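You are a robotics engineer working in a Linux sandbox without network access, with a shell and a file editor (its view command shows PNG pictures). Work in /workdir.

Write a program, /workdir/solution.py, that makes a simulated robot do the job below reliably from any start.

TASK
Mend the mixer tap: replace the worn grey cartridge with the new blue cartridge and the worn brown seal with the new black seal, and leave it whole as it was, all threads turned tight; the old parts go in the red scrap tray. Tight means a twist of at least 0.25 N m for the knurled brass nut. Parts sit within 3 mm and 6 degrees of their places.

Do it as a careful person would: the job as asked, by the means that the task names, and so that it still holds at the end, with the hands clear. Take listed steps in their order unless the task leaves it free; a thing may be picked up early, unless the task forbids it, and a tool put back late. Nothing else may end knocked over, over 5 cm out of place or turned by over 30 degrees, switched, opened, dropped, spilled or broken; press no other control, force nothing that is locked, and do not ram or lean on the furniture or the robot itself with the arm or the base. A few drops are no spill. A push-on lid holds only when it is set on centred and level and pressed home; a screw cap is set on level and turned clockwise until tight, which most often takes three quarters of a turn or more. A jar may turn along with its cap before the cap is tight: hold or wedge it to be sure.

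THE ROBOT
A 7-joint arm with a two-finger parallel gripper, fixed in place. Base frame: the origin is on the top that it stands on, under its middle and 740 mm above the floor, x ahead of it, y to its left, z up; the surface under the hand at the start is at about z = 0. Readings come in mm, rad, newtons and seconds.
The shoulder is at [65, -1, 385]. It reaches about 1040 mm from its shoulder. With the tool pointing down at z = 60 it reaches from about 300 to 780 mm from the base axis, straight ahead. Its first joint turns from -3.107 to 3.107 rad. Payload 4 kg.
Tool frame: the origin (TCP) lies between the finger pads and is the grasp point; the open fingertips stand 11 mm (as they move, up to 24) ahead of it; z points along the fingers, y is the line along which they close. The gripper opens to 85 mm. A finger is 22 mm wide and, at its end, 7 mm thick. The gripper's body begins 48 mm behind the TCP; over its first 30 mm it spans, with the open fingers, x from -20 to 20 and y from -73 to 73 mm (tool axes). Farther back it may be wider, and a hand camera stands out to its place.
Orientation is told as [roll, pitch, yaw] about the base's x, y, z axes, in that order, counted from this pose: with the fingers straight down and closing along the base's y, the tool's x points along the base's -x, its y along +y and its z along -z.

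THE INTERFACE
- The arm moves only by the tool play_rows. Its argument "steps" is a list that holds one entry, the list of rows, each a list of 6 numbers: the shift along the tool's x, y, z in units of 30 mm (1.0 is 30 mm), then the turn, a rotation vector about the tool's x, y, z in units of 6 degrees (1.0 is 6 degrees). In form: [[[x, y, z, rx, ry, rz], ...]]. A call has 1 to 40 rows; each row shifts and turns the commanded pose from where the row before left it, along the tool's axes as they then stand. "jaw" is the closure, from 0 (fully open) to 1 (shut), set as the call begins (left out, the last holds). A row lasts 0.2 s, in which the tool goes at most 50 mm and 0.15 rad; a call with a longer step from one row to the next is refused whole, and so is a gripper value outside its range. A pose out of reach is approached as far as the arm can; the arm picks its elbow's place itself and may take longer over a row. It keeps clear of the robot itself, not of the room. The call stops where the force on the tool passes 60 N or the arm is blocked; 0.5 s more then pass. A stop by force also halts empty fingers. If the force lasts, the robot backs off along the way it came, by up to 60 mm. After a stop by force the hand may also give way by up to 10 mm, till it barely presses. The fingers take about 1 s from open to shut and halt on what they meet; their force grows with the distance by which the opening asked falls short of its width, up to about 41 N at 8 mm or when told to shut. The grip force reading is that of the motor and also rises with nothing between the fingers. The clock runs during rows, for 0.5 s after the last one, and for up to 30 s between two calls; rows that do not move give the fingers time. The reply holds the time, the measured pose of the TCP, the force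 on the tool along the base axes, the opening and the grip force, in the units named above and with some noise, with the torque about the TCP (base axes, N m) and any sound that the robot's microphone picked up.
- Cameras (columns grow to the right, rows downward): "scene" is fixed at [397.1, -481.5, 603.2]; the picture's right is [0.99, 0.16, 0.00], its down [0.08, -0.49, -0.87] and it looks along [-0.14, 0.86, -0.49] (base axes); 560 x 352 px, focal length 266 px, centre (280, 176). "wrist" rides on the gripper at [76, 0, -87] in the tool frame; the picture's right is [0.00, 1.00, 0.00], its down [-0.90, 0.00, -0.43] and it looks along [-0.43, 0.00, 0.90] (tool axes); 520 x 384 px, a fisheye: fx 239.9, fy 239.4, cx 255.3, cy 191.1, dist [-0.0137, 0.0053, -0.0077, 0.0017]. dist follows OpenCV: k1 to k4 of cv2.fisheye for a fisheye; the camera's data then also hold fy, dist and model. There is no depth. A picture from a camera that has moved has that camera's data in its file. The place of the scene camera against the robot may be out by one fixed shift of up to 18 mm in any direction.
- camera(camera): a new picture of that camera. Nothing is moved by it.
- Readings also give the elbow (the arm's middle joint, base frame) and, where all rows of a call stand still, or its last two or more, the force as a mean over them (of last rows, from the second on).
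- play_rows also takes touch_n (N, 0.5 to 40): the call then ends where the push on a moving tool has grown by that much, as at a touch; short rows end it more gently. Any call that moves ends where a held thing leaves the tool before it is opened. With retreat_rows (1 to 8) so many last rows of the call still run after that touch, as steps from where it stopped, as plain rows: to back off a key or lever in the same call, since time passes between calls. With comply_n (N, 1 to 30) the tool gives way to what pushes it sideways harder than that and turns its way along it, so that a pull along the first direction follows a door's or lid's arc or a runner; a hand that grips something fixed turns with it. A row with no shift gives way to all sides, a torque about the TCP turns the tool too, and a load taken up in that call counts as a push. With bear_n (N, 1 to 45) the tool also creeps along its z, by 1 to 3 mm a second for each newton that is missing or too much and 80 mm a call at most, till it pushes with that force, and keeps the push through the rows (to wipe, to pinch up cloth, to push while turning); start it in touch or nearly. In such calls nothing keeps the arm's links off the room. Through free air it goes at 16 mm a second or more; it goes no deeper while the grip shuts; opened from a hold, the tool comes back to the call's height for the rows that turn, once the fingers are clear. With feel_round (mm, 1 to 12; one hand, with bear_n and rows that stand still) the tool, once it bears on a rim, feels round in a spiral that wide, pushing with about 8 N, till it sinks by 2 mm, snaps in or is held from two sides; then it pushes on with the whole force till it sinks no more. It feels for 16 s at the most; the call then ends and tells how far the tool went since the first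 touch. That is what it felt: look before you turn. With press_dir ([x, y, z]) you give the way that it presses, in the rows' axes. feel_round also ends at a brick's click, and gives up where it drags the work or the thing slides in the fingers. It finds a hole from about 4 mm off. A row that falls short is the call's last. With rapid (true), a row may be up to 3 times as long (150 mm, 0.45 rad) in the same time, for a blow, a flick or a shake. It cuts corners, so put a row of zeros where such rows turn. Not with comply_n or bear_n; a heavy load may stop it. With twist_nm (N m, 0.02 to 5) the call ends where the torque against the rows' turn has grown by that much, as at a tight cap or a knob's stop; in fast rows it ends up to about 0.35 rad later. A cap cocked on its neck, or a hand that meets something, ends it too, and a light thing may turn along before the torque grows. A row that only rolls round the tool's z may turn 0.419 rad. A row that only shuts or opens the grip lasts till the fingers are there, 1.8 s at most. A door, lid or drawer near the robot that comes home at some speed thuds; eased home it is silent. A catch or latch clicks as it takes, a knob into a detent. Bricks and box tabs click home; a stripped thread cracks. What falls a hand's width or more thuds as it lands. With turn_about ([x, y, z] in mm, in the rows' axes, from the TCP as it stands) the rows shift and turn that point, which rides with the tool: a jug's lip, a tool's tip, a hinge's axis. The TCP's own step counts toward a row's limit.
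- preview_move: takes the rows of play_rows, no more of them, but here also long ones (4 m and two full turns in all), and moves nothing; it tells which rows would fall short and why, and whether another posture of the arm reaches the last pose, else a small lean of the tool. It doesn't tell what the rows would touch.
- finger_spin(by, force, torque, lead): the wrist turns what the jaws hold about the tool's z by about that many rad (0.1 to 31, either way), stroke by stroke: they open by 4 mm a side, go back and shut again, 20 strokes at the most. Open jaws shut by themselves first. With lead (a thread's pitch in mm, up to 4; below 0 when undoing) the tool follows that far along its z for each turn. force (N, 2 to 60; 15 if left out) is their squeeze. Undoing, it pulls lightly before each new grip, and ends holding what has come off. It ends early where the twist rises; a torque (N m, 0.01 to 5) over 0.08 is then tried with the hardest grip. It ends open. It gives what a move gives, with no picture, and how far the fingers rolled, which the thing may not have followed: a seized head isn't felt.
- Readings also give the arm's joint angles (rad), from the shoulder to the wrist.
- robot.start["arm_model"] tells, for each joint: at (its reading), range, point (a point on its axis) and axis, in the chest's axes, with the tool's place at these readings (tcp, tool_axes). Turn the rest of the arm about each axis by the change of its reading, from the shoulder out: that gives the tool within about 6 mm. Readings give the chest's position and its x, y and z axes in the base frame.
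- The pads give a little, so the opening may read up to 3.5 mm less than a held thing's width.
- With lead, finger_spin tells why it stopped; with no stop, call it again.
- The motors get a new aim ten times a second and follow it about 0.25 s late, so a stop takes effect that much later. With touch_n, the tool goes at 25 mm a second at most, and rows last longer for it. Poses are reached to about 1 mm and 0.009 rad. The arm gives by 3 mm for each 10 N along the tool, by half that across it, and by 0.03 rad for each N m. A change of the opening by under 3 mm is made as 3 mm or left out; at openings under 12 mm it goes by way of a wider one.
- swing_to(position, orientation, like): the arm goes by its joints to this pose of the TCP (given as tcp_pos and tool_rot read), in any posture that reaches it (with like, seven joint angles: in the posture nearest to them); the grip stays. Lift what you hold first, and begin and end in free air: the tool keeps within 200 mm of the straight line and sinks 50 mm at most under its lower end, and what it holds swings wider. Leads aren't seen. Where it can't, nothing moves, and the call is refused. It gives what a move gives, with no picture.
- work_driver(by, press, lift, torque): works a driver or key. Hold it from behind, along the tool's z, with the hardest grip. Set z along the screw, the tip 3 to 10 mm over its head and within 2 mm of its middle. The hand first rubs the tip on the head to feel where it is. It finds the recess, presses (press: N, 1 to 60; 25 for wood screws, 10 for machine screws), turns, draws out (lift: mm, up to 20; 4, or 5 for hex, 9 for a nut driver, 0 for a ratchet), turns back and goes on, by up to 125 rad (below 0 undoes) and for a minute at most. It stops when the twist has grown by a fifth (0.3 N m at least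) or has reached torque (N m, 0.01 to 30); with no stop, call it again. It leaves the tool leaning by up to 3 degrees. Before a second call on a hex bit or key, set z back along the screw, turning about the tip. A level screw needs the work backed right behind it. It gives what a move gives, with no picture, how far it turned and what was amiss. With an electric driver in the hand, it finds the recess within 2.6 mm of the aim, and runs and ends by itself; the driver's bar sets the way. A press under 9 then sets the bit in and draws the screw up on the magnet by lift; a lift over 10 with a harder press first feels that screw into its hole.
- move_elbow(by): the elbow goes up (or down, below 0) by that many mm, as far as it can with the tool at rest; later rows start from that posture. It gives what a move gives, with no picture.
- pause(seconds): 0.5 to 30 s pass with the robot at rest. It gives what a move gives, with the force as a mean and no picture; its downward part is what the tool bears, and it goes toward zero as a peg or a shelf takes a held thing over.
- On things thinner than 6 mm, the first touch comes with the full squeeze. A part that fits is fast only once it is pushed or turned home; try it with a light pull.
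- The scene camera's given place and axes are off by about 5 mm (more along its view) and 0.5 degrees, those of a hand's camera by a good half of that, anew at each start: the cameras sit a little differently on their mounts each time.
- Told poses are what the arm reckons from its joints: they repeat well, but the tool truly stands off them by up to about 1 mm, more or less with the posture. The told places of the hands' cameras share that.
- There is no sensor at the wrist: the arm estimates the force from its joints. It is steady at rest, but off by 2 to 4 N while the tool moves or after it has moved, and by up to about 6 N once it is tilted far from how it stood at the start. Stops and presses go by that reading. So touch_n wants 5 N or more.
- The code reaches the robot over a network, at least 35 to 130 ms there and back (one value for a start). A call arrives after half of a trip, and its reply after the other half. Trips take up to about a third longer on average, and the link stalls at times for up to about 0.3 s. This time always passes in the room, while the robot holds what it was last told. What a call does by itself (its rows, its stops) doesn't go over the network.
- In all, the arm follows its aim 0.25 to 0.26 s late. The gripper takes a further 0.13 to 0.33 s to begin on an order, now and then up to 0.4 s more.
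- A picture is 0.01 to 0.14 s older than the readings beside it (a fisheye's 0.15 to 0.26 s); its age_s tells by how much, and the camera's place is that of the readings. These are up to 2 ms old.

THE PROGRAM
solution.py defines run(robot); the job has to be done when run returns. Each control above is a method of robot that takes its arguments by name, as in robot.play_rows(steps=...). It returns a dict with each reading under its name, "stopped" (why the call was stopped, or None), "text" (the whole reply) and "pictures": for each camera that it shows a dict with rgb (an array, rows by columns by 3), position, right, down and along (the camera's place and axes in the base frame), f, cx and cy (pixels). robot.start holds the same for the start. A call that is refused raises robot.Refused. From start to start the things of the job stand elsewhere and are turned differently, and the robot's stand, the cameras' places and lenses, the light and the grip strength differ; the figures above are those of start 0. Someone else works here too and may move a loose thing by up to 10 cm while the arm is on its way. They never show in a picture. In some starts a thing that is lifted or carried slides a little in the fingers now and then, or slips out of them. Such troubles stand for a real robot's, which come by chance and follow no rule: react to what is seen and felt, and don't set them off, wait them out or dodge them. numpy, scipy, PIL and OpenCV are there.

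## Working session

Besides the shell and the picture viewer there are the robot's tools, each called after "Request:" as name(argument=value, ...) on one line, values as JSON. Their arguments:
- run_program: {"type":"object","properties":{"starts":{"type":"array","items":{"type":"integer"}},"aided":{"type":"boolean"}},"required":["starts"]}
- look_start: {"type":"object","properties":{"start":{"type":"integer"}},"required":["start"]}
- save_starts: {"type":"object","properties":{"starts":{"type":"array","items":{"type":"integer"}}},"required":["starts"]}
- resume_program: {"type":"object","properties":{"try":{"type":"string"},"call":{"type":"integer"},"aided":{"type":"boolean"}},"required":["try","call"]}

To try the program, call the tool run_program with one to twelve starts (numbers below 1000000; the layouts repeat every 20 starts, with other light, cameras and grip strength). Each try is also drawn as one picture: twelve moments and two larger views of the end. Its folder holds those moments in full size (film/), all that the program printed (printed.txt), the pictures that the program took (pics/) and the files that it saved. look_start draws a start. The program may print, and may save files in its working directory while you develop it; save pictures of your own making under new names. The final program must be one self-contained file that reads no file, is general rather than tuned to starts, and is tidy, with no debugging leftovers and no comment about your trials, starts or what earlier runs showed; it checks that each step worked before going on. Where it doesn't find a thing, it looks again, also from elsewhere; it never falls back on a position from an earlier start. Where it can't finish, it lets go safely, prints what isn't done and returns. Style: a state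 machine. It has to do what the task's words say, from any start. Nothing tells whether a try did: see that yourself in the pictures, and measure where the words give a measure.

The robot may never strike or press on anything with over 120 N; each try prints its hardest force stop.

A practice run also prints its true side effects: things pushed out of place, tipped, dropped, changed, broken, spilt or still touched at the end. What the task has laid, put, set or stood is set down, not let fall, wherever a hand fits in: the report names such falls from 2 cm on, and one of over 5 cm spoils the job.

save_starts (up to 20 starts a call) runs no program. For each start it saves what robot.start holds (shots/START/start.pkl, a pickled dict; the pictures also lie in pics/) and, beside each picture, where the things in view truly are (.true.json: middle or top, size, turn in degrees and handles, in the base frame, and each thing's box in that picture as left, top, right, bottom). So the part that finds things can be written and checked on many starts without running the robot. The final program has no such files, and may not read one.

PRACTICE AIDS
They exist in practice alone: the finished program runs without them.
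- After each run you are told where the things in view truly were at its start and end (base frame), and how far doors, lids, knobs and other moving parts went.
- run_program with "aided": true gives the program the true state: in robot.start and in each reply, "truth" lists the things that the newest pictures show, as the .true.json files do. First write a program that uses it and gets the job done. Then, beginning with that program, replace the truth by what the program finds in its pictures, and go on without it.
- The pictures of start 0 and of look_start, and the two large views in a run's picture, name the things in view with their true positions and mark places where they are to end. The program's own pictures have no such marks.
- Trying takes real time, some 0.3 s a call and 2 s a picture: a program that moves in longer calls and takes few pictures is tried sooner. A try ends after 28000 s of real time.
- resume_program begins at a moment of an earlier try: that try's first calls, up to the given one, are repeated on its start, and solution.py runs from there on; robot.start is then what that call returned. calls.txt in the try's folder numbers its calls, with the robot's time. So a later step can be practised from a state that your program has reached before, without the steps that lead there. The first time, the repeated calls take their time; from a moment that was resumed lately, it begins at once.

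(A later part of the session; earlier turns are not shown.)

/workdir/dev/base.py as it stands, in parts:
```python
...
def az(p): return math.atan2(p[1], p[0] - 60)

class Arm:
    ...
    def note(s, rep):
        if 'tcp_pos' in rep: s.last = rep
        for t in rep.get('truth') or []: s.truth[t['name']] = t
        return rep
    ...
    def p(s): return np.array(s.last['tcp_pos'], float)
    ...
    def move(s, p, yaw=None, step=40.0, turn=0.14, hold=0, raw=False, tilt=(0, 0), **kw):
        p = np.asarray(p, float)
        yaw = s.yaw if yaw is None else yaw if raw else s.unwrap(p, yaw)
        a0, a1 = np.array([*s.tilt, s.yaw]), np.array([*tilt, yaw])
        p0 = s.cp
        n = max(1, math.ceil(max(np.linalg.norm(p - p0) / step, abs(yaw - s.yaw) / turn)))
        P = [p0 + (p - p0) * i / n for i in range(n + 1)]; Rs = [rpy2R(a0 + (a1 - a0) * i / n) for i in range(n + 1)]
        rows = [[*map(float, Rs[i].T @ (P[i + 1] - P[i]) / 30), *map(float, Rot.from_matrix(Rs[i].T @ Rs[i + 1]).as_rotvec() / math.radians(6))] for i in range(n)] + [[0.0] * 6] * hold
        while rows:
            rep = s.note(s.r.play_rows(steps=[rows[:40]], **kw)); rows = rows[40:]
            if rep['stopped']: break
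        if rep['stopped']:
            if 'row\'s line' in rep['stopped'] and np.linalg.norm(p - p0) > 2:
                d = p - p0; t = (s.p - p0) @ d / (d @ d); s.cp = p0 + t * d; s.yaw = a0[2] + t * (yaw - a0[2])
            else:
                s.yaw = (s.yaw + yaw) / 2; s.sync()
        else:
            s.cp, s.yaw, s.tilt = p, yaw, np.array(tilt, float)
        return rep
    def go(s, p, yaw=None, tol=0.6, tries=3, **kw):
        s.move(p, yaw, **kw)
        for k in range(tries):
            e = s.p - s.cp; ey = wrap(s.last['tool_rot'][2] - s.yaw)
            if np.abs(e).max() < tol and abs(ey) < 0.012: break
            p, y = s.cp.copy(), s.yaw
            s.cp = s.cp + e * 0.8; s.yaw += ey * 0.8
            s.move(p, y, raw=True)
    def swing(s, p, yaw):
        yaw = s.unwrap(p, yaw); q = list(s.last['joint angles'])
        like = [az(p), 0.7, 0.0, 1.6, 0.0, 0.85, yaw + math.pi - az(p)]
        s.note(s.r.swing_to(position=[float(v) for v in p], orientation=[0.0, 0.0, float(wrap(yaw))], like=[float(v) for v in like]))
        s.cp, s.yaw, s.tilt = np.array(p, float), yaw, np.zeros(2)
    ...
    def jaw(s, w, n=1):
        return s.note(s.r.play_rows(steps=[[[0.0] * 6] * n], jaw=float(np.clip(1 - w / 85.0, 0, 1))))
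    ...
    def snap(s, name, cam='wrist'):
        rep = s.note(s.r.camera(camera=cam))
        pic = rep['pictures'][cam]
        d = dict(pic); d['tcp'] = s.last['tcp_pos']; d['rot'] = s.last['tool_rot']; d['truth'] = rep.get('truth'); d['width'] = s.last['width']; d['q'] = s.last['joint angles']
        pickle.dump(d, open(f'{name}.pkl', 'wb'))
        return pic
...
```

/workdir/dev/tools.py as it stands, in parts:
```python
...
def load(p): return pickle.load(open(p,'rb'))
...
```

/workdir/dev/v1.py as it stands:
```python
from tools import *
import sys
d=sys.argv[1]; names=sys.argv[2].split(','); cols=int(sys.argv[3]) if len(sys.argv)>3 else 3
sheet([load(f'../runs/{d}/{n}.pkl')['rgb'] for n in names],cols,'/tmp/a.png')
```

```bash
cd /workdir/dev; cat > e12.py <<'E'
def run(robot):
    import builtins, traceback
    f = open('log.txt', 'w')
    def pr(*x): builtins.print(*x, file=f, flush=True)
    try: job(robot, pr)
    except Exception: pr(traceback.format_exc()); builtins.print('crash')
def job(robot, print):
    a = Arm(robot); T = a.truth; c = a.p * [1, 1, 0]; Y = a.yaw; ty = Y - math.pi / 2
    rng = np.random.default_rng(int(abs(c[0])))
    ex = np.array([math.cos(ty), math.sin(ty), 0]); ey = np.array([-math.sin(ty), math.cos(ty), 0]); ez = np.array([0, 0, 1.])
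    at = lambda x, y, z: c + x * ex + y * ey + z * ez
    a.move(at(0, -60, 300)); a.snap('ov')
    for name, tag, z, w in [('mixer handle', 'handle', 26, 42), ('chrome shroud', 'shroud', 29, 51), ('knurled brass nut', 'nut', 30, 45), ('pressure ring', 'ring', 25, 35), ('new blue cartridge', 'cart', 59, 23), ('new black seal', 'seal', 24.8, 33), ('worn grey cartridge', 'oldcart', 59, 23), ('worn brown seal', 'oldseal', 24.8, 33)]:
      try:
        a.move(at(0, -60, 300), Y); a.snap(tag + '_before'); t = T[name]
        if t['tilt'] > 5: continue
        P = np.array(t['centre']) * [1, 1, 0]; yaw = math.radians(t['yaw']) + math.pi / 2 if tag in ('handle', 'cart') else Y
        if tag == 'handle': P = P + 31.3 * np.array([math.cos(yaw), math.sin(yaw), 0])
        a.move(P + [0, 0, 200], yaw); a.swing(a.cp, yaw); a.jaw(w + 20); a.z(z + t['foot_top_z'][0] + 5); a.go(P + [0, 0, z + t['foot_top_z'][0]]); a.jaw(0)
        a.z(170); ang = rng.uniform(-2.9, -0.2); r = rng.uniform(50, 150)
        a.move(at(r * math.cos(ang), r * math.sin(ang), 165), Y, tilt=rng.uniform(-.25, .25, 2)); a.snap(tag + '_tilted'); a.jaw(85, 2); robot.pause(seconds=3)
        a.move(at(0, -60, 300), Y); a.snap(tag + '_w0'); t = T[name]; P = np.array(t['centre']) * [1, 1, 0]
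        print(tag, 'dropped at', round(r * math.cos(ang)), round(r * math.sin(ang)), 'lies', ((np.array(t['centre']) - c) @ np.array([ex, ey, ez]).T).round(), 'tilt', t['tilt'], 'yaw', t['yaw'], t['foot_top_z'])
        for k, dy in enumerate((0, 2.1, -2.1)):
            a.move(P + [0, 0, 170], Y + dy, turn=0.14, hold=1); a.snap(f'{tag}_w{k + 1}')
        a.z(220)
      except robot.Refused as e: print(tag, e)
E
cat base.py e12.py > ../solution.py
```

```text
(no output)
```

Request:
resume_program(try="016_start9", call=219, aided=true)

```text
start 9: the program ran to its end; ended at 550 s after 143 calls; force stops 1, the hardest at 60 N; side effects: none; picture: runs/017_start9/film.png
truly, at the start (base frame, mm): new blue cartridge middle [132.0, 354.0, 40.0], turned 9.0 degrees; new black seal middle [75.0, 345.0, 8.0], turned 9.0 degrees; chrome shroud middle [204.0, 538.0, 87.0], turned 42.0 degrees; mixer handle middle [226.0, 515.0, 119.0], turned 42.0 degrees; red scrap tray top [358.0, 651.0, 4.0], turned 42.0 degrees; basin mixer box middle [-333.0, 400.0, 30.0], turned 45.0 degrees; spares tray middle [102.0, 349.0, 8.0], turned 9.0 degrees; tap leaflet middle [69.0, 727.0, 133.0], turned 56.0 degrees
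truly, at the end (base frame, mm): new blue cartridge middle [126.0, 352.0, 40.0], turned 11.0 degrees; new black seal middle [213.0, 420.0, 12.0], turned 113.0 degrees; pressure ring middle [237.0, 511.0, 57.0], turned 48.0 degrees; chrome shroud middle [191.0, 361.0, 25.0], turned 90.0 degrees; mixer handle middle [246.0, 413.0, 13.0], turned 89.0 degrees; knurled brass nut middle [244.0, 450.0, 16.0], turned -107.0 degrees; worn grey cartridge middle [383.0, 676.0, 40.0], turned 39.0 degrees; worn brown seal middle [339.0, 632.0, 8.0], turned 43.0 degrees; red scrap tray top [359.0, 653.0, 4.0], turned 42.0 degrees; red scrap tray middle [359.0, 653.0, 8.0], turned 42.0 degrees; tap leaflet middle [69.0, 727.0, 133.0], turned 56.0 degrees; spares tray middle [92.0, 345.0, 8.0], turned 12.0 degrees
```

```bash
cd /workdir; cat runs/017_start9/log.txt; cd dev; python v1.py 017_start9 handle_w1,shroud_w1,nut_w1,ring_w1,cart_tilted,seal_w1,seal_w0,oldcart_before,oldseal_before
```

```text
handle dropped at -36 -87 lies [ -51. -118.   13.] tilt 180 yaw 88.0 [0.0, 25.0]
shroud dropped at -47 -82 lies [-107. -111.   25.] tilt 90 yaw 135.0 [-10.0, 61.0]
nut dropped at -97 -103 lies [-26. -90.  16.] tilt 180 yaw -107.0 [0.0, 32.0]
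ring dropped at 7 -85 lies [ 10. -41.  57.] tilt 12 yaw 48.0 [50.0, 65.0]
cart it found no way there; nothing moved
seal dropped at -75 -58 lies [-69. -92.  12.] tilt 0 yaw 113.0 [8.0, 16.0]
oldcart it found no way there; nothing moved
oldseal dropped at -101 -64 lies [167. -20.   8.] tilt 0 yaw 43.0 [4.0, 12.0]Traceback (most recent call last):
  File "/workdir/dev/v1.py", line 4, in <module>
    sheet([load(f'../runs/{d}/{n}.pkl')['rgb'] for n in names],cols,'/tmp/a.png')
           ~~~~^^^^^^^^^^^^^^^^^^^^^^^^
  File "/workdir/dev/tools.py", line 3, in load
    def load(p): return pickle.load(open(p,'rb'))
                                    ~~~~^^^^^^^^
FileNotFoundError: [Errno 2] No such file or directory: '../runs/017_start9/cart_tilted.pkl'
```

View /tmp/a.png

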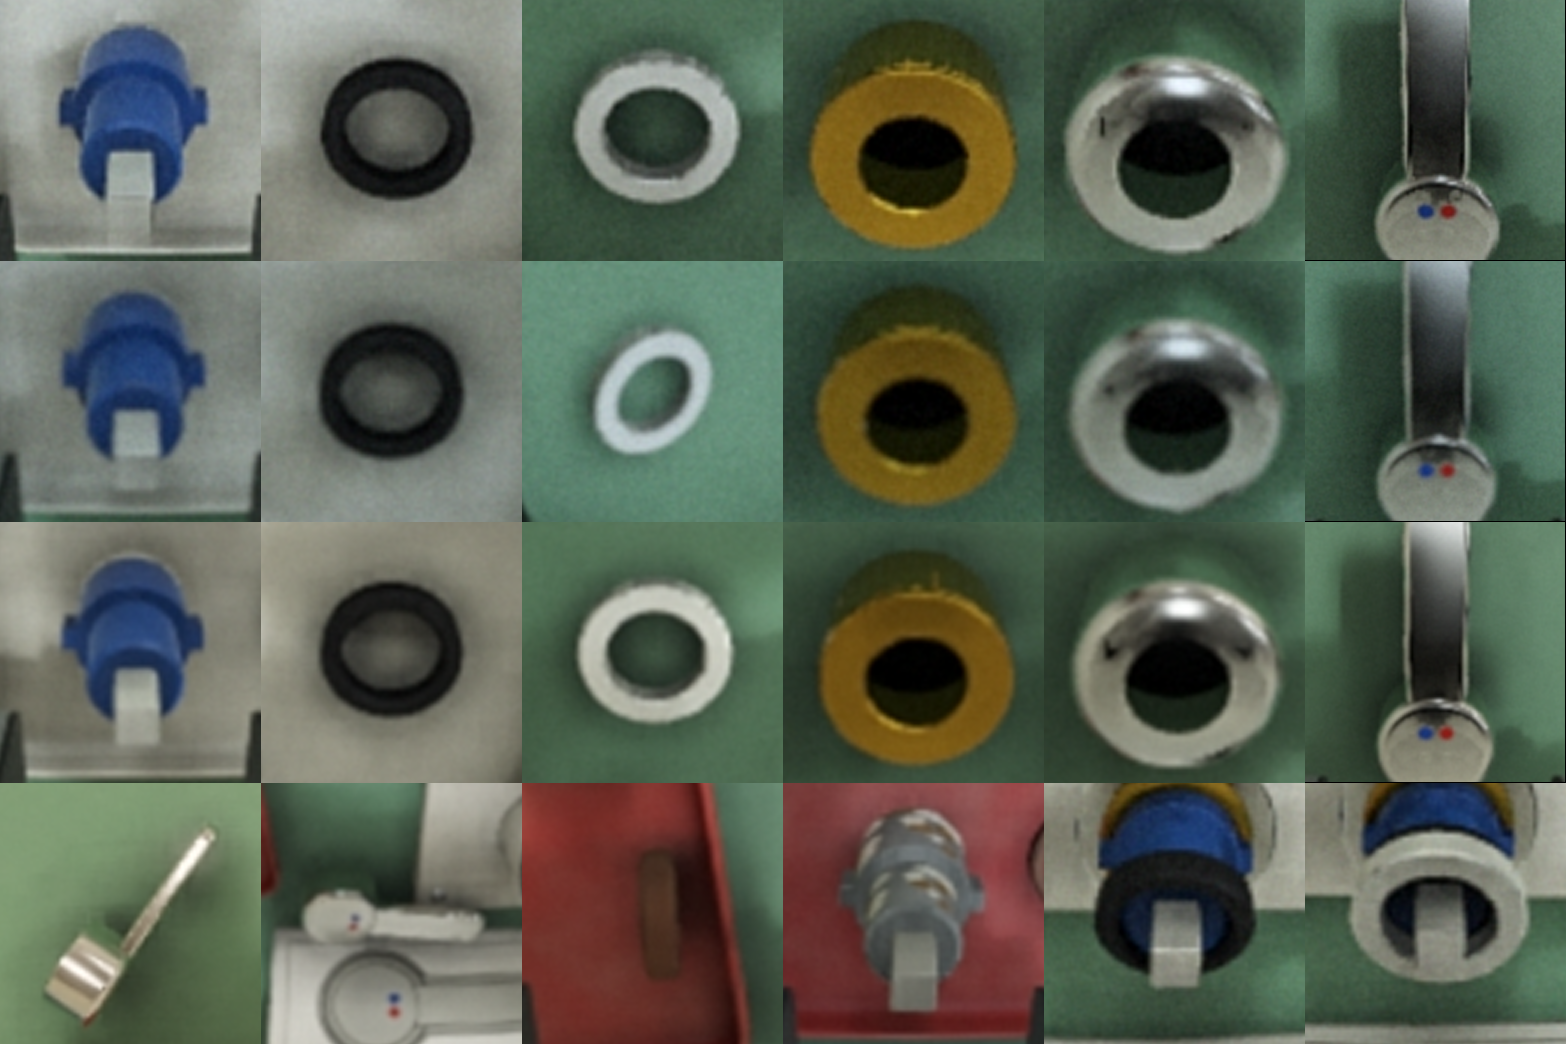

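```bash
cd /workdir/dev; python v1.py 017_start9 handle_w1,shroud_w1,nut_w1,ring_w1,cart_before,seal_w1,seal_w0,oldcart_before,oldseal_tilted; python - <<'E'
from tools import *
for t in 'handle shroud nut ring cart seal oldcart oldseal'.split():
    for n in ('before','tilted','w1','w2','w3'):
        try: p=load(f'../runs/017_start9/{t}_{n}.pkl'); print(t,n,np.round(p['q'],2),p['tcp'],p['rot'],p['width'])
        except: pass
E
```

```text
handle before [ 1.63  0.66  0.74  1.41 -0.45  1.24 -1.69] [242.2, 489.4, 299.4] [0.002, 0.0, 2.309] 43.6
handle tilted [ 1.44  0.82  0.4   1.52 -0.3   1.05 -1.78] [234.3, 444.4, 165.0] [0.157, 0.091, 2.311] 41.9
handle w1 [ 1.4   0.66  0.36  1.83 -0.33  0.72 -1.68] [243.6, 412.6, 169.1] [-0.004, 0.0, 2.313] 85.1
handle w2 [ 1.01  0.66 -0.2   1.8   0.18  0.7  -0.04] [244.1, 413.6, 170.0] [-0.002, -0.002, -1.873] 85.1
handle w3 [ 0.67  0.79 -0.76  1.79  0.71  0.85  1.58] [243.9, 413.3, 169.7] [0.001, -0.002, 0.211] 85.1
shroud before [ 1.34  0.59  0.22  1.4  -0.14  1.17 -1.94] [242.2, 490.2, 300.4] [0.0, -0.002, 2.307] 85.1
shroud tilted [ 1.45  0.75  0.24  1.63 -0.04  0.89 -2.08] [223.2, 441.4, 165.3] [0.026, 0.175, 2.307] 50.8
shroud w1 [ 1.33  0.57  0.16  1.98 -0.15  0.6  -1.9 ] [197.7, 379.6, 169.9] [-0.002, -0.002, 2.311] 85.1
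shroud w2 [ 0.93  0.62 -0.41  1.96  0.4   0.65 -0.33] [197.8, 380.3, 169.4] [0.004, -0.002, -1.869] 85.1
shroud w3 [ 0.6   0.81 -0.96  1.95  0.89  0.87  1.3 ] [197.3, 380.2, 169.8] [0.002, 0.0, 0.209] 85.1
nut before [ 1.23  0.59  0.03  1.39 -0.02  1.16 -2.03] [241.9, 489.8, 300.2] [-0.002, -0.002, 2.311] 85.1
nut tilted [ 1.49  0.61  0.2   1.95  0.09  0.6  -2.23] [200.0, 392.5, 164.8] [-0.091, 0.14, 2.306] 44.5
nut w1 [ 1.23  0.7   0.07  1.69 -0.06  0.76 -1.96] [243.8, 449.5, 169.8] [0.0, 0.0, 2.311] 85.1
nut w2 [ 0.87  0.77 -0.5   1.67  0.47  0.83 -0.31] [244.7, 450.4, 169.9] [0.001, 0.002, -1.878] 85.1
nut w3 [ 0.62  0.96 -0.99  1.67  0.91  1.04  1.43] [244.2, 449.5, 169.7] [0.002, -0.002, 0.208] 85.1
ring before [ 1.19  0.59 -0.04  1.39  0.02  1.16 -2.06] [243.5, 489.7, 300.7] [-0.002, -0.002, 2.306] 85.1
ring tilted [ 1.18  0.77  0.05  1.54 -0.07  0.86 -1.93] [264.8, 476.7, 164.5] [0.031, -0.003, 2.31] 34.7
ring w1 [ 1.26  0.79  0.05  1.48 -0.05  0.88 -2.03] [236.9, 511.3, 168.9] [0.001, -0.002, 2.312] 85.1
ring w2 [ 0.96  0.86 -0.49  1.46  0.46  0.94 -0.32] [236.8, 511.0, 169.0] [0.003, 0.0, -1.874] 85.1
ring w3 [ 0.75  1.02 -0.96  1.46  0.88  1.13  1.48] [236.9, 511.2, 169.3] [0.003, -0.001, 0.211] 85.1
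cart before [ 1.2   0.59 -0.02  1.39  0.01  1.16 -2.06] [242.0, 490.0, 301.2] [-0.002, -0.004, 2.305] 85.1
seal before [ 1.19  0.59 -0.04  1.38  0.02  1.17 -2.06] [242.8, 490.1, 299.9] [0.002, 0.002, 2.307] 85.1
seal tilted [ 1.24  0.79 -0.04  1.54 -0.01  1.04 -2.11] [184.8, 440.9, 165.1] [0.211, 0.08, 2.306] 15.7
seal w1 [ 1.2   0.64 -0.04  1.83  0.04  0.68 -2.09] [212.5, 419.6, 170.2] [0.0, 0.002, 2.309] 85.1
seal w2 [ 0.83  0.73 -0.6   1.81  0.57  0.78 -0.46] [213.4, 420.4, 170.3] [0.005, 0.0, -1.873] 85.1
seal w3 [ 0.58  0.96 -1.09  1.8   0.99  1.05  1.28] [213.2, 419.9, 170.4] [0.002, 0.0, 0.209] 85.1
oldcart before [ 1.13  0.6  -0.14  1.38  0.08  1.17 -2.11] [242.2, 489.9, 301.6] [0.0, -0.002, 2.307] 85.1
oldseal before [ 1.16  0.56 -0.09  1.44  0.05  1.14 -2.09] [234.7, 479.3, 304.8] [-0.007, -0.005, 2.311] 85.1
oldseal tilted [ 1.55  0.69  0.43  1.78 -0.43  0.87 -1.72] [171.2, 419.4, 171.3] [0.115, -0.008, 2.309] 0.0
oldseal w1 [ 1.25  1.2   0.44  0.59 -0.42  1.42 -1.84] [340.1, 633.4, 171.1] [0.023, -0.005, 2.309] 85.1
oldseal w2 [ 1.18  1.18  0.13  0.61 -0.13  1.38  0.17] [339.9, 632.9, 171.2] [-0.01, -0.012, -1.873] 85.1
oldseal w3 [ 1.1   1.19 -0.17  0.6   0.15  1.38  2.15] [340.2, 633.0, 171.0] [-0.004, 0.017, 0.213] 85.1
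```

View /tmp/a.png

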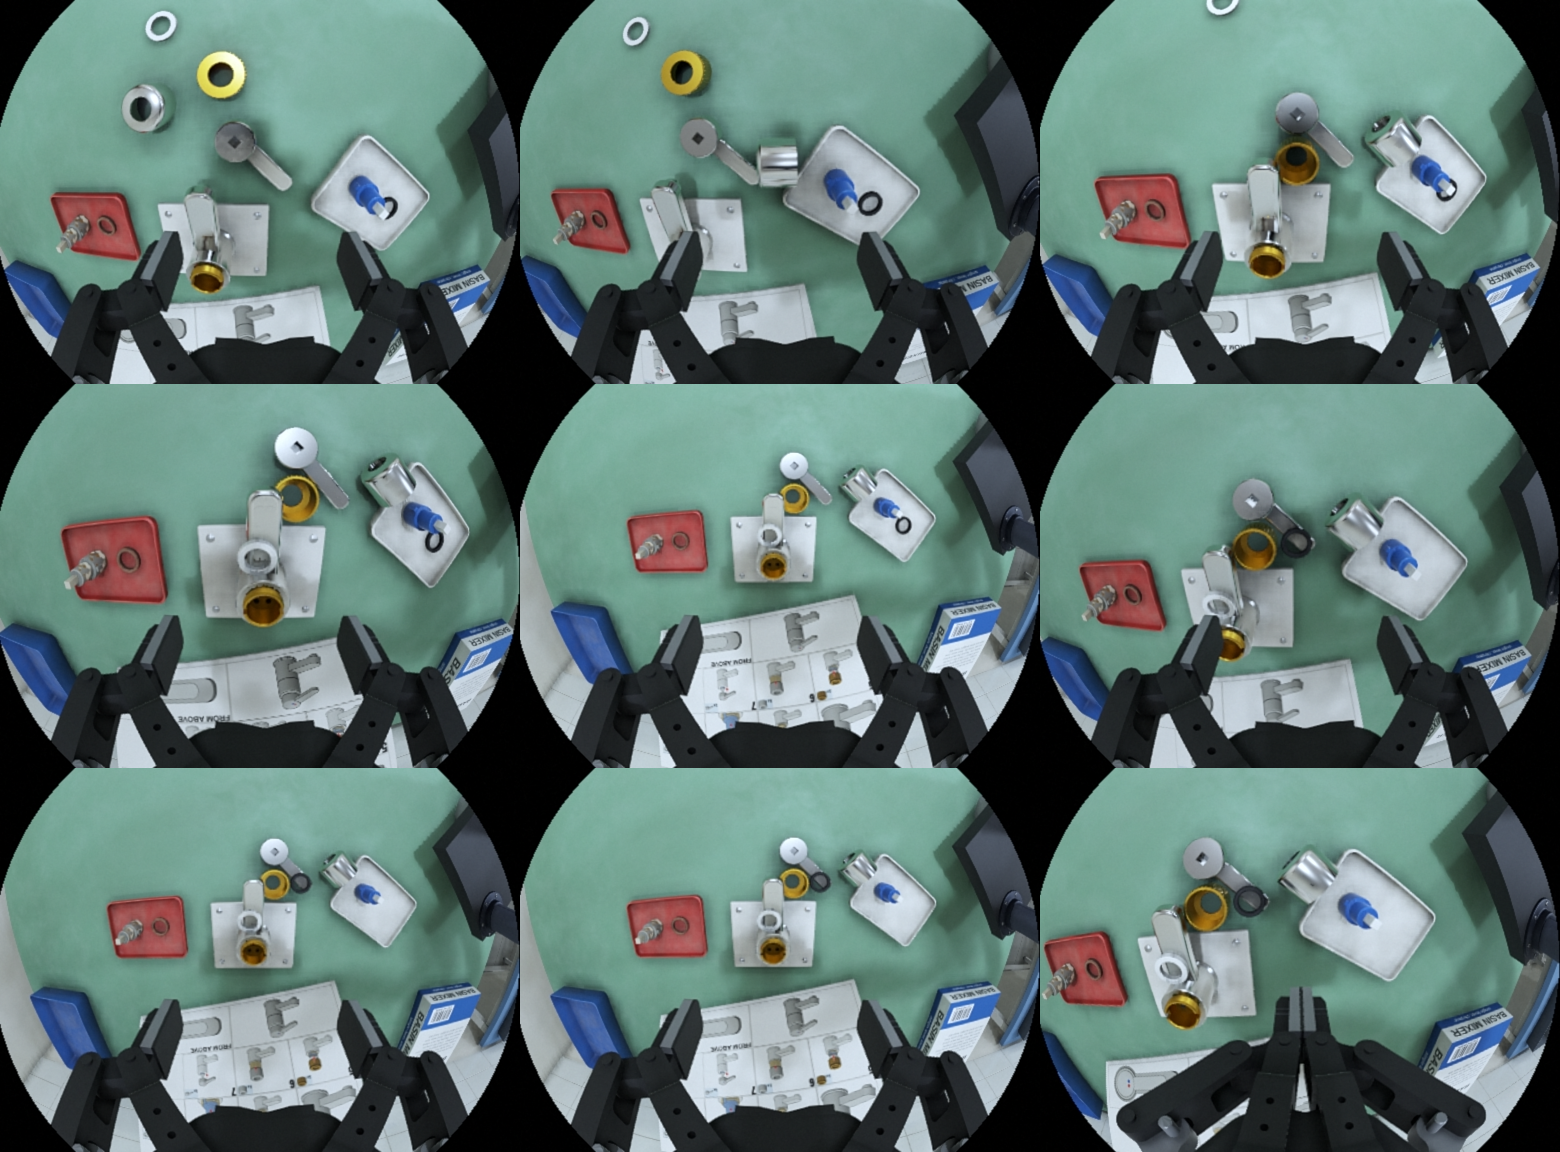

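```bash
cd /workdir/dev; cat > t5.py <<'E'
from tools import *
import json,glob
for s in range(20):
    T={}
    for f in glob.glob(f'../shots/{s}/**/*.true.json',recursive=True):
        j=json.load(open(f)); j=j if isinstance(j,list) else j.get('things') or list(j.values())[0]
        for t in j: T[t['name']]=t
    st=load(f'../shots/{s}/start.pkl'); am=st['arm_model']; b=np.array(am['point'][0])+st['chest position']
    S=T.get('chrome shroud'); c=np.array(S['centre'][:2]); ty=math.radians(S['yaw']); Rm=np.array([[math.cos(ty),math.sin(ty)],[-math.sin(ty),math.cos(ty)]])
    o=f"{s:2d} base {b[:2].round()} sh {st['chest position'][2]:.0f} inTap {(Rm@(b[:2]-c)).round()} r {np.linalg.norm(c-b[:2]):.0f} tw {((ty+math.pi/2+math.pi-math.atan2(*(c-b[:2])[::-1])+math.pi)%(2*math.pi)-math.pi):.2f}"
    for k in ('new blue cartridge','new black seal','red scrap tray'):
        if k in T: p=np.array(T[k]['centre'][:2]); o+=f" | {k[4:8]} r {np.linalg.norm(p-b[:2]):.0f} {(Rm@(p-c)).round()} {(T[k]['yaw']-S['yaw']+180)%360-180:.0f}"
    print(o)
E
python t5.py
```

```text
Traceback (most recent call last):
  File "/workdir/dev/t5.py", line 12, in <module>
    if k in T: p=np.array(T[k]['centre'][:2]); o+=f" | {k[4:8]} r {np.linalg.norm(p-b[:2]):.0f} {(Rm@(p-c)).round()} {(T[k]['yaw']-S['yaw']+180)%360-180:.0f}"
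                          ~~~~^^^^^^^^^^
KeyError: 'centre'
```

```bash
cd /workdir/dev; sed -i "s/np.array(T\[k\]\['centre'\]\[:2\])/np.array((T[k].get('centre') or T[k]['top'])[:2])/" t5.py; python t5.py
```

```text
 0 base [60. -0.] sh 385 inTap [-496. -164.] r 523 tw -1.89 | blue r 340 [-158. -130.] -12 | blac r 285 [-215. -118.] -12 | scra r 701 [190. -22.] 0
 1 base [60.  0.] sh 385 inTap [-452. -269.] r 526 tw -2.11 | blue r 386 [-141.  -39.] -8 | blac r 347 [-199.  -31.] -8 | scra r 689 [190. -21.] 0
 2 base [60.  0.] sh 385 inTap [-466. -236.] r 523 tw -2.04 | blue r 342 [-143. -124.] -1 | blac r 288 [-201. -123.] -1 | scra r 691 [191. -21.] 0
 3 base [60.  0.] sh 385 inTap [-398. -263.] r 477 tw -2.16 | blue r 366 [-178.   29.] -8 | blac r 341 [-235.   37.] -8 | scra r 636 [190. -19.] 0
 4 base [60.  0.] sh 385 inTap [ 452. -224.] r 505 tw 2.03 | blue r 678 [-208.  -70.] -6 | blac r 736 [-266.  -64.] -6 | scra r 332 [189. -21.] 0
 5 base [60.  0.] sh 385 inTap [-469. -160.] r 495 tw -1.90 | blue r 329 [-140. -153.] -36 | blac r 286 [-186. -119.] -36 | scra r 674 [190. -20.] 0
 6 base [60.  0.] sh 385 inTap [-467. -197.] r 507 tw -1.97 | blue r 367 [-104. -150.] -26 | blac r 320 [-156. -124.] -26 | scra r 681 [190. -20.] 0
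 7 base [60. -0.] sh 385 inTap [-436. -277.] r 516 tw -2.14 | blue r 350 [-195.  -24.] -9 | blac r 321 [-252.  -15.] -9 | scra r 677 [190. -19.] 0
 8 base [60.  0.] sh 385 inTap [-500. -153.] r 523 tw -1.87 | blue r 343 [-159. -117.] -30 | blac r 298 [-209.  -88.] -30 | scra r 703 [190. -19.] 0
 9 base [60.  0.] sh 385 inTap [-467. -303.] r 557 tw -2.15 | blue r 361 [-177.  -89.] -33 | blac r 345 [-225.  -57.] -33 | scra r 716 [190. -19.] 0
10 base [60.  0.] sh 385 inTap [-474. -215.] r 521 tw -2.00 | blue r 353 [-126. -156.] -13 | blac r 300 [-183. -143.] -13 | scra r 692 [190. -20.] 0
11 base [60.  0.] sh 385 inTap [-462. -253.] r 527 tw -2.07 | blue r 375 [-125.  -88.] 24 | blac r 317 [-178. -112.] 24 | scra r 694 [191. -19.] 0
12 base [60.  0.] sh 385 inTap [-453. -290.] r 538 tw -2.14 | blue r 346 [-190.  -64.] 22 | blac r 292 [-244.  -85.] 22 | scra r 698 [190. -19.] 0
13 base [60.  0.] sh 385 inTap [-447. -271.] r 523 tw -2.12 | blue r 364 [ -99. -163.] -21 | blac r 321 [-154. -142.] -21 | scra r 685 [190. -19.] 0
14 base [60.  0.] sh 385 inTap [-405. -237.] r 469 tw -2.10 | blue r 355 [-172.   31.] -15 | blac r 334 [-228.   46.] -15 | scra r 633 [190. -20.] 0
15 base [60.  0.] sh 385 inTap [-443.  -80.] r 450 tw -1.75 | blue r 259 [-191. -142.] -18 | blac r 202 [-246. -124.] -18 | scra r 635 [189. -21.] 0
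16 base [60.  0.] sh 385 inTap [-484. -200.] r 524 tw -1.96 | blue r 345 [-187.  -25.] 11 | blac r 291 [-244.  -35.] 11 | scra r 698 [190. -19.] 0
17 base [60.  0.] sh 385 inTap [-415. -246.] r 483 tw -2.11 | blue r 304 [-185.  -47.] 6 | blac r 260 [-242.  -53.] 6 | scra r 646 [190. -20.] 0
18 base [60.  0.] sh 385 inTap [-466. -240.] r 524 tw -2.05 | blue r 360 [-174.  -29.] 39 | blac r 302 [-219.  -66.] 39 | scra r 692 [190. -19.] 0
19 base [60. -0.] sh 385 inTap [-475. -139.] r 495 tw -1.86 | blue r 318 [-175.  -35.] 8 | blac r 261 [-233.  -43.] 8 | scra r 676 [190. -20.] 0
```

```bash
cd /workdir/dev; cat > e13.py <<'E'
def run(robot):
    import builtins, traceback
    f = open('log.txt', 'w')
    def pr(*x): builtins.print(*x, file=f, flush=True)
    try: job(robot, pr)
    except Exception: pr(traceback.format_exc()); builtins.print('crash')
def job(robot, print):
    a = Arm(robot); T = a.truth
    S = T['chrome shroud']; c = np.array(S['centre']) * [1, 1, 0]; ty = math.radians(S['yaw']); Y = ty + math.pi / 2
    rng = np.random.default_rng(int(abs(c[0] * c[1])))
    ex = np.array([math.cos(ty), math.sin(ty), 0]); ey = np.array([-math.sin(ty), math.cos(ty), 0]); ez = np.array([0, 0, 1.])
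    at = lambda x, y, z: c + x * ex + y * ey + z * ez
    def elbow(tag):
        t0, q0, p0 = a.last['clock'], a.last['joint angles'], a.p
        try: a.note(robot.move_elbow(by=300)); print('  elbow', tag, round(a.last['clock'] - t0, 1), 's q3', q0[2], a.last['joint angles'][2], (a.p - p0).round(1), a.last['stopped']); a.cp = a.cp
        except robot.Refused as e: print('  elbow refused', tag, e)
    def within(P):
        d = P - [60, 0, P[2]]; r = np.linalg.norm(d); return P + d / r * (np.clip(r, 270, 690) - r)
    a.z(max(a.p[2], 340)); a.move(at(0, -60, 340), Y); elbow('start'); a.move(a.cp, hold=1); a.snap('over0'); a.snap('scene0', 'scene')
    k = 0; sg = 1 if a.yaw + math.pi - az(c) < 0 else -1
    for z, yaws in ((260, (0, 2)), (165, (2, 1, -0.4, 0))):
        for j in yaws:
            a.move(at(0, 0, z), Y + sg * j * math.pi / 2, turn=0.14)
            if k in (1, 2, 5): elbow(k)
            a.move(a.cp, hold=1); a.snap(f'cal{k}'); k += 1
    def drop(name, tag, n):
        ang = -math.pi * ((n * 3) % 8 + .5) / 8; r = rng.uniform(110, 260) if -2.6 < ang < -0.5 else rng.uniform(60, 110); high = rng.uniform(90, 165) if r > 130 else 165
        D = at(r * math.cos(ang), r * math.sin(ang), 165); a.z(170, step=10); a.move(D, Y); a.move([D[0], D[1], high], Y, tilt=rng.uniform(-.25, .25, 2), hold=1); a.snap(tag + '_tilted'); a.jaw(85, 2); robot.pause(seconds=2)
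        a.move(within(D + [0, 0, 95]), Y, hold=1); a.snap(tag + '_w0'); t = T[name]; P = np.array(t['centre']) * [1, 1, 0]
        print(tag, 'dropped at', round(r * math.cos(ang)), round(r * math.sin(ang)), round(high), 'lies', ((np.array(t['centre']) - c) @ np.array([ex, ey, ez]).T).round(), 'tilt', t['tilt'], 'yaw', t['yaw'], t['foot_top_z'])
        if (P - c) @ ey > 20: P = P - ((P - c) @ ey - 20) * ey
        for k, dy in enumerate((0, 2.1 * sg)):
            a.move(within(P + [0, 0, 170]), Y + dy, turn=0.14, hold=1); a.snap(f'{tag}_w{k + 1}')
        a.move(at(0, 0, 185), Y); elbow(tag)
    for n, (name, tag, z, w) in enumerate([('mixer handle', 'handle', 131, 42), ('chrome shroud', 'shroud', 97, 51), ('knurled brass nut', 'nut', 99, 45), ('pressure ring', 'ring', 116, 35), ('worn brown seal', 'oldseal', 108, 33), ('worn grey cartridge', 'oldcart', 112, 23)]):
        a.jaw(w + 20); a.go(at(0, 0, 165), Y); a.z(z); a.go(at(0, 0, z)); a.jaw(0)
        if tag == 'nut':
            y0 = a.yaw; lo = y0 - math.pi * (sg < 0)
            for i in range(9):
                if i or sg < 0: a.jaw(60); a.move(at(0, 0, z), lo, raw=True, turn=0.41); a.go(at(0, 0, z), lo, raw=True, tries=1); a.jaw(0)
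                z += 0.75 * (i < 8); a.move(at(0, 0, z), lo + math.pi, raw=True, turn=0.3)
            a.move(at(0, 0, z + 8), lo + math.pi, raw=True, step=3); a.move(at(0, 0, z + 12), y0, raw=True, turn=0.3)
        if tag == 'oldseal':
            a.z(130, step=4); a.jaw(42); a.z(118); a.go(at(0, 0, 118)); a.jaw(0)
        drop(name, tag, n + int(c[0]))
    for n, (name, tag, z, w) in enumerate([('new blue cartridge', 'cart', 59, 23), ('new black seal', 'seal', 24.8, 33)]):
        a.move(at(-100, -60, 250), Y); a.snap(tag + '_before'); t = T[name]; P = np.array(t['centre']) * [1, 1, 0]
        if t['tilt'] > 5 or np.linalg.norm(P - within(P)) > 15: continue
        a.move(P + [0, 0, 150], Y); a.jaw(w + 20); a.z(z + t['foot_top_z'][0] + 5, touch_n=20); a.go(P + [0, 0, z + t['foot_top_z'][0]]); a.jaw(0)
        drop(name, tag, n + 6 + int(c[0]))
    print(robot.preview_move(steps=[[[0, 0, 1, 0, 0, 0], [20, 0, 0, 0, 0, 0], [-40, 0, 0, 0, 0, 0]]]))
E
cat base.py e13.py > ../solution.py
```

```text
(no output)
```

Request:
run_program(starts=[23,27,28,31,32,33,34,36,37,38], aided=true)

```text
start 23: the program ran to its end; ended at 48 s after 37 calls; force stops 0; side effects: wj tap lever is still touched; picture: runs/018_start23/film.png
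truly, at the start (base frame, mm): new blue cartridge middle [314.0, 263.0, 40.0], turned -15.0 degrees; new black seal middle [258.0, 278.0, 8.0], turned -15.0 degrees; chrome shroud middle [487.0, 213.0, 87.0], turned -7.0 degrees; mixer handle middle [483.0, 181.0, 119.0], turned -7.0 degrees; red scrap tray top [673.0, 171.0, 4.0], turned -7.0 degrees; spares tray middle [285.0, 271.0, 8.0], turned -15.0 degrees; tap leaflet middle [513.0, 449.0, 133.0], turned 0.0 degrees; basin mixer box middle [30.0, 528.0, 30.0], turned -4.0 degrees
truly, at the end (base frame, mm): new blue cartridge middle [314.0, 263.0, 40.0], turned -15.0 degrees; new black seal middle [258.0, 278.0, 8.0], turned -15.0 degrees; chrome shroud middle [487.0, 213.0, 87.0], turned -7.0 degrees; mixer handle middle [355.0, 35.0, 153.0], turned -7.0 degrees; worn grey cartridge middle [487.0, 213.0, 89.0], turned -7.0 degrees; red scrap tray top [673.0, 171.0, 4.0], turned -7.0 degrees; spares tray middle [285.0, 271.0, 8.0], turned -15.0 degrees; red scrap tray middle [673.0, 171.0, 8.0], turned -7.0 degrees; tap leaflet middle [513.0, 449.0, 133.0], turned 0.0 degrees
crash

start 27: the program ran to its end; ended at 48 s after 36 calls; force stops 0; side effects: wj tap lever is still touched; picture: runs/018_start27/film.png
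truly, at the start (base frame, mm): new blue cartridge middle [318.0, 236.0, 40.0], turned -13.0 degrees; new black seal middle [262.0, 249.0, 8.0], turned -13.0 degrees; chrome shroud middle [514.0, 246.0, 87.0], turned -4.0 degrees; mixer handle middle [512.0, 215.0, 119.0], turned -4.0 degrees; red scrap tray top [702.0, 214.0, 4.0], turned -4.0 degrees; spares tray middle [289.0, 243.0, 8.0], turned -13.0 degrees
truly, at the end (base frame, mm): new blue cartridge middle [318.0, 236.0, 40.0], turned -13.0 degrees; new black seal middle [262.0, 249.0, 8.0], turned -13.0 degrees; chrome shroud middle [514.0, 246.0, 87.0], turned -4.0 degrees; mixer handle middle [366.0, 131.0, 153.0], turned -4.0 degrees; worn grey cartridge middle [514.0, 246.0, 89.0], turned -4.0 degrees; red scrap tray top [702.0, 214.0, 4.0], turned -4.0 degrees; spares tray middle [289.0, 243.0, 8.0], turned -13.0 degrees; tap leaflet middle [451.0, 499.0, 133.0], turned 15.0 degrees; red scrap tray middle [702.0, 214.0, 8.0], turned -4.0 degrees
crash

start 28: the program ran to its end; ended at 46 s after 36 calls; force stops 0; side effects: wj tap lever is still touched; picture: runs/018_start28/film.png
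truly, at the start (base frame, mm): new blue cartridge middle [302.0, 243.0, 40.0], turned 9.0 degrees; new black seal middle [245.0, 234.0, 8.0], turned 9.0 degrees; chrome shroud middle [352.0, 434.0, 87.0], turned 39.0 degrees; mixer handle middle [372.0, 410.0, 119.0], turned 39.0 degrees; red scrap tray top [512.0, 539.0, 4.0], turned 39.0 degrees; spares tray middle [272.0, 238.0, 8.0], turned 9.0 degrees
truly, at the end (base frame, mm): new blue cartridge middle [302.0, 243.0, 40.0], turned 9.0 degrees; new black seal middle [245.0, 234.0, 8.0], turned 9.0 degrees; chrome shroud middle [352.0, 434.0, 87.0], turned 39.0 degrees; mixer handle middle [468.0, 460.0, 153.0], turned 39.0 degrees; worn grey cartridge middle [352.0, 434.0, 89.0], turned 39.0 degrees; red scrap tray top [512.0, 539.0, 4.0], turned 39.0 degrees; red scrap tray middle [512.0, 539.0, 8.0], turned 39.0 degrees; spares tray middle [272.0, 238.0, 8.0], turned 9.0 degrees; tap leaflet middle [109.0, 607.0, 133.0], turned 32.0 degrees
crash

start 31: the program ran to its end; ended at 47 s after 35 calls; force stops 0; side effects: wj tap lever is still touched; picture: runs/018_start31/film.png
truly, at the start (base frame, mm): new blue cartridge middle [397.0, 165.0, 40.0], turned 24.0 degrees; new black seal middle [344.0, 141.0, 8.0], turned 24.0 degrees; chrome shroud middle [522.0, 253.0, 87.0], turned 0.0 degrees; mixer handle middle [523.0, 222.0, 119.0], turned 0.0 degrees; red scrap tray top [713.0, 234.0, 4.0], turned 0.0 degrees; tap leaflet middle [431.0, 508.0, 133.0], turned 18.0 degrees; spares tray middle [370.0, 153.0, 8.0], turned 24.0 degrees; red scrap tray middle [713.0, 234.0, 8.0], turned 0.0 degrees
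truly, at the end (base frame, mm): new blue cartridge middle [397.0, 165.0, 40.0], turned 24.0 degrees; new black seal middle [344.0, 141.0, 8.0], turned 24.0 degrees; chrome shroud middle [522.0, 253.0, 87.0], turned 0.0 degrees; mixer handle middle [423.0, 156.0, 152.0], turned 0.0 degrees; worn grey cartridge middle [522.0, 253.0, 89.0], turned 0.0 degrees; red scrap tray top [713.0, 234.0, 4.0], turned 0.0 degrees; spares tray middle [370.0, 153.0, 8.0], turned 24.0 degrees; tap leaflet middle [431.0, 508.0, 133.0], turned 18.0 degrees; red scrap tray middle [713.0, 234.0, 8.0], turned 0.0 degrees
crash

start 32: the program ran to its end; ended at 197 s after 127 calls; force stops 0; side effects: wj tap nut is still touched; picture: runs/018_start32/film.png
truly, at the start (base frame, mm): new blue cartridge middle [302.0, 248.0, 40.0], turned 27.0 degrees; new black seal middle [250.0, 222.0, 8.0], turned 27.0 degrees; chrome shroud middle [486.0, 328.0, 87.0], turned 5.0 degrees; mixer handle middle [489.0, 297.0, 119.0], turned 5.0 degrees; red scrap tray top [677.0, 326.0, 4.0], turned 5.0 degrees; tap leaflet middle [390.0, 524.0, 133.0], turned -5.0 degrees; spares tray middle [275.0, 235.0, 8.0], turned 27.0 degrees; red scrap tray middle [677.0, 326.0, 8.0], turned 5.0 degrees
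truly, at the end (base frame, mm): new blue cartridge middle [302.0, 248.0, 40.0], turned 27.0 degrees; new black seal middle [250.0, 222.0, 8.0], turned 27.0 degrees; pressure ring middle [486.0, 328.0, 94.0], turned 6.0 degrees; chrome shroud middle [364.0, 165.0, 19.0], turned 8.0 degrees; mixer handle middle [625.0, 136.0, 13.0], turned 32.0 degrees; knurled brass nut middle [580.0, 317.0, 151.0], turned 8.0 degrees; worn grey cartridge middle [486.0, 328.0, 89.0], turned 5.0 degrees; worn brown seal middle [486.0, 328.0, 87.0], turned 5.0 degrees; red scrap tray top [677.0, 326.0, 4.0], turned 5.0 degrees; red scrap tray middle [677.0, 326.0, 8.0], turned 5.0 degrees; tap leaflet middle [390.0, 524.0, 133.0], turned -5.0 degrees; spares tray middle [275.0, 235.0, 8.0], turned 27.0 degrees
crash

start 33: the program ran to its end; ended at 193 s after 125 calls; force stops 0; side effects: none; picture: runs/018_start33/film.png
truly, at the start (base frame, mm): new blue cartridge middle [406.0, 114.0, 40.0], turned -20.0 degrees; new black seal middle [351.0, 134.0, 8.0], turned -20.0 degrees; chrome shroud middle [502.0, 279.0, 87.0], turned 1.0 degrees; mixer handle middle [503.0, 248.0, 119.0], turned 1.0 degrees; red scrap tray top [692.0, 263.0, 4.0], turned 1.0 degrees; spares tray middle [378.0, 124.0, 8.0], turned -20.0 degrees
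truly, at the end (base frame, mm): new blue cartridge middle [406.0, 104.0, 40.0], turned -10.0 degrees; new black seal middle [351.0, 134.0, 8.0], turned -20.0 degrees; chrome shroud middle [407.0, 105.0, 23.0], turned -17.0 degrees; mixer handle middle [633.0, 83.0, 13.0], turned 0.0 degrees; knurled brass nut middle [504.0, 278.0, 93.0], turned 5.0 degrees; worn grey cartridge middle [502.0, 279.0, 89.0], turned 1.0 degrees; red scrap tray top [692.0, 263.0, 4.0], turned 1.0 degrees; red scrap tray middle [692.0, 263.0, 8.0], turned 1.0 degrees; spares tray middle [378.0, 124.0, 8.0], turned -20.0 degrees; tap leaflet middle [430.0, 523.0, 133.0], turned -8.0 degrees
crash

start 34: the program ran to its end; ended at 197 s after 121 calls; force stops 0; side effects: wj tap nut is still touched; picture: runs/018_start34/film.png
truly, at the start (base frame, mm): new blue cartridge middle [264.0, 291.0, 40.0], turned -9.0 degrees; new black seal middle [206.0, 300.0, 8.0], turned -9.0 degrees; chrome shroud middle [438.0, 278.0, 87.0], turned 6.0 degrees; mixer handle middle [441.0, 247.0, 119.0], turned 6.0 degrees; red scrap tray top [629.0, 278.0, 4.0], turned 6.0 degrees; tap leaflet middle [526.0, 555.0, 133.0], turned 3.0 degrees
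truly, at the end (base frame, mm): 
crash

start 36: the program ran to its end; ended at 74 s after 56 calls; force stops 0; side effects: wj tap shroud is still touched; picture: runs/018_start36/film.png
truly, at the start (base frame, mm): new blue cartridge middle [401.0, -51.0, 40.0], turned -28.0 degrees; new black seal middle [350.0, -23.0, 8.0], turned -28.0 degrees; chrome shroud middle [562.0, -149.0, 87.0], turned -39.0 degrees; mixer handle middle [543.0, -173.0, 119.0], turned -39.0 degrees; red scrap tray top [698.0, -283.0, 4.0], turned -39.0 degrees; spares tray middle [375.0, -37.0, 8.0], turned -28.0 degrees
truly, at the end (base frame, mm): new blue cartridge middle [401.0, -51.0, 40.0], turned -28.0 degrees; new black seal middle [350.0, -23.0, 8.0], turned -28.0 degrees; chrome shroud middle [628.0, -356.0, 154.0], turned -38.0 degrees; mixer handle middle [325.0, -140.0, 13.0], turned -39.0 degrees; knurled brass nut middle [562.0, -149.0, 85.0], turned -39.0 degrees; worn grey cartridge middle [562.0, -149.0, 89.0], turned -39.0 degrees; red scrap tray top [698.0, -283.0, 4.0], turned -39.0 degrees; red scrap tray middle [698.0, -283.0, 8.0], turned -39.0 degrees; tap leaflet middle [784.0, -34.0, 133.0], turned -22.0 degrees; spares tray middle [375.0, -37.0, 8.0], turned -28.0 degrees
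crash

start 37: the program ran to its end; ended at 45 s after 39 calls; force stops 0; side effects: wj tap lever is still touched; picture: runs/018_start37/film.png
truly, at the start (base frame, mm): new blue cartridge middle [303.0, 183.0, 40.0], turned 2.0 degrees; new black seal middle [246.0, 181.0, 8.0], turned 2.0 degrees; chrome shroud middle [491.0, 217.0, 87.0], turned -4.0 degrees; mixer handle middle [489.0, 185.0, 119.0], turned -4.0 degrees; red scrap tray top [679.0, 184.0, 4.0], turned -4.0 degrees
truly, at the end (base frame, mm): new blue cartridge middle [303.0, 183.0, 40.0], turned 2.0 degrees; new black seal middle [246.0, 181.0, 8.0], turned 2.0 degrees; chrome shroud middle [491.0, 217.0, 87.0], turned -4.0 degrees; mixer handle middle [658.0, 54.0, 155.0], turned -4.0 degrees; worn grey cartridge middle [491.0, 217.0, 89.0], turned -4.0 degrees; red scrap tray top [679.0, 184.0, 4.0], turned -4.0 degrees; red scrap tray middle [679.0, 184.0, 8.0], turned -4.0 degrees; tap leaflet middle [433.0, 444.0, 133.0], turned 17.0 degrees; spares tray middle [274.0, 182.0, 8.0], turned 2.0 degrees
crash

start 38: the program ran to its end; ended at 203 s after 121 calls; force stops 0; side effects: wj tap nut is still touched; picture: runs/018_start38/film.png
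truly, at the start (base frame, mm): new blue cartridge middle [352.0, 211.0, 40.0], turned 39.0 degrees; new black seal middle [307.0, 174.0, 8.0], turned 39.0 degrees; chrome shroud middle [526.0, 240.0, 87.0], turned 0.0 degrees; mixer handle middle [526.0, 209.0, 119.0], turned 0.0 degrees; red scrap tray top [716.0, 221.0, 4.0], turned 0.0 degrees; tap leaflet middle [436.0, 518.0, 133.0], turned -7.0 degrees; spares tray middle [329.0, 192.0, 8.0], turned 39.0 degrees; red scrap tray middle [716.0, 221.0, 8.0], turned 0.0 degrees
truly, at the end (base frame, mm): new blue cartridge middle [352.0, 211.0, 40.0], turned 39.0 degrees; new black seal middle [307.0, 174.0, 8.0], turned 39.0 degrees; pressure ring middle [526.0, 240.0, 94.0], turned 0.0 degrees; chrome shroud middle [1020.0, 334.0, 25.0], turned 174.0 degrees; mixer handle middle [599.0, 186.0, 20.0], turned 14.0 degrees; knurled brass nut middle [616.0, 221.0, 151.0], turned 1.0 degrees; worn grey cartridge middle [526.0, 240.0, 89.0], turned 0.0 degrees; worn brown seal middle [526.0, 240.0, 87.0], turned 0.0 degrees; red scrap tray top [716.0, 221.0, 4.0], turned 0.0 degrees; red scrap tray middle [716.0, 221.0, 8.0], turned 0.0 degrees; spares tray middle [328.0, 192.0, 8.0], turned 39.0 degrees; tap leaflet middle [436.0, 518.0, 133.0], turned -7.0 degrees
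crash
```

```bash
cd /workdir; for s in 23 32 33 38; do echo == $s; cut -c1-220 runs/018_start$s/log.txt | grep -v '^    ' | tail -n 14; done
```

```text
== 23
  elbow start 1.9 s q3 1.037 0.476 [-0.1 -0.1  0.2] None
  elbow 1 1.2 s q3 -0.384 -0.234 [-0.3  0.2  0. ] None
  elbow 2 0.8 s q3 -0.202 -0.202 [0.2 0.  0.5] None
  elbow 5 1.3 s q3 0.653 0.403 [0.4 0.3 0.3] None
Traceback (most recent call last):
  File "solution.py", line 90, in run
  File "solution.py", line 130, in job
  File "solution.py", line 113, in drop
  File "solution.py", line 45, in move
Refused: row 1 steps farther than a row can; nothing moved

== 32
  elbow 5 2.0 s q3 0.744 0.169 [-0.3  0.2 -0.3] None
handle dropped at 119 -178 161 lies [ 122. -203.   13.] tilt 0 yaw 32.0 [0.0, 25.0]
  elbow handle 0.8 s q3 0.18 0.176 [ 0.   0.  -0.2] None
shroud dropped at -139 -208 150 lies [-136. -152.   19.] tilt 0 yaw 8.0 [0.0, 38.0]
  elbow shroud 0.9 s q3 0.117 0.117 [-0.3 -0.5  0.3] None
Traceback (most recent call last):
  File "solution.py", line 90, in run
  File "solution.py", line 130, in job
  File "solution.py", line 113, in drop
  File "solution.py", line 45, in move
Refused: row 1 steps farther than a row can; nothing moved

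== 33
  elbow 5 1.8 s q3 0.66 0.187 [-0.2 -0.1 -0.1] None
handle dropped at 128 -192 119 lies [ 128. -198.   13.] tilt 0 yaw 0.0 [0.0, 25.0]
  elbow handle 0.9 s q3 0.213 0.209 [ 0.3  0.  -0.3] None
shroud dropped at -107 -160 123 lies [ -98. -172.   23.] tilt 0 yaw -17.0 [4.0, 42.0]
  elbow shroud 0.9 s q3 0.229 0.227 [0.  0.1 0.7] None
Traceback (most recent call last):
  File "solution.py", line 90, in run
  File "solution.py", line 130, in job
  File "solution.py", line 113, in drop
  File "solution.py", line 45, in move
Refused: row 1 steps farther than a row can; nothing moved

== 38
  elbow 5 1.6 s q3 0.738 0.422 [ 0.3  0.2 -0.6] None
handle dropped at 82 -123 103 lies [ 73. -54.  20.] tilt 171 yaw 14.0 [-1.0, 41.0]
  elbow handle 1.3 s q3 0.445 0.274 [ 0.6 -0.5  0.1] None
shroud dropped at -63 -94 165 lies [467.  97.  25.] tilt 90 yaw -6.0 [-7.0, 58.0]
  elbow shroud 1.3 s q3 0.431 0.246 [ 0.   0.1 -0.1] None
Traceback (most recent call last):
  File "solution.py", line 90, in run
  File "solution.py", line 130, in job
  File "solution.py", line 113, in drop
  File "solution.py", line 45, in move
Refused: row 1 steps farther than a row can; nothing moved
```

```bash
cd /workdir/dev; sed -i 's|abs(yaw - s.yaw) / turn)))|np.linalg.norm(a1 - a0) / turn)))|' base.py
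python - <<'E'
s=open('e13.py').read()
i=s.index("        t0, q0, p0"); j=s.index("    def within")
s=s[:i]+"        try: a.swing(a.cp, a.yaw)\n        except robot.Refused as e: print('  swing refused', tag, a.last['joint angles'], a.p)\n"+s[j:]
open('e13.py','w').write(s)
E
cat base.py e13.py > ../solution.py; rm -rf ../runs/018_*/*.pkl
```

```text
(no output)
```

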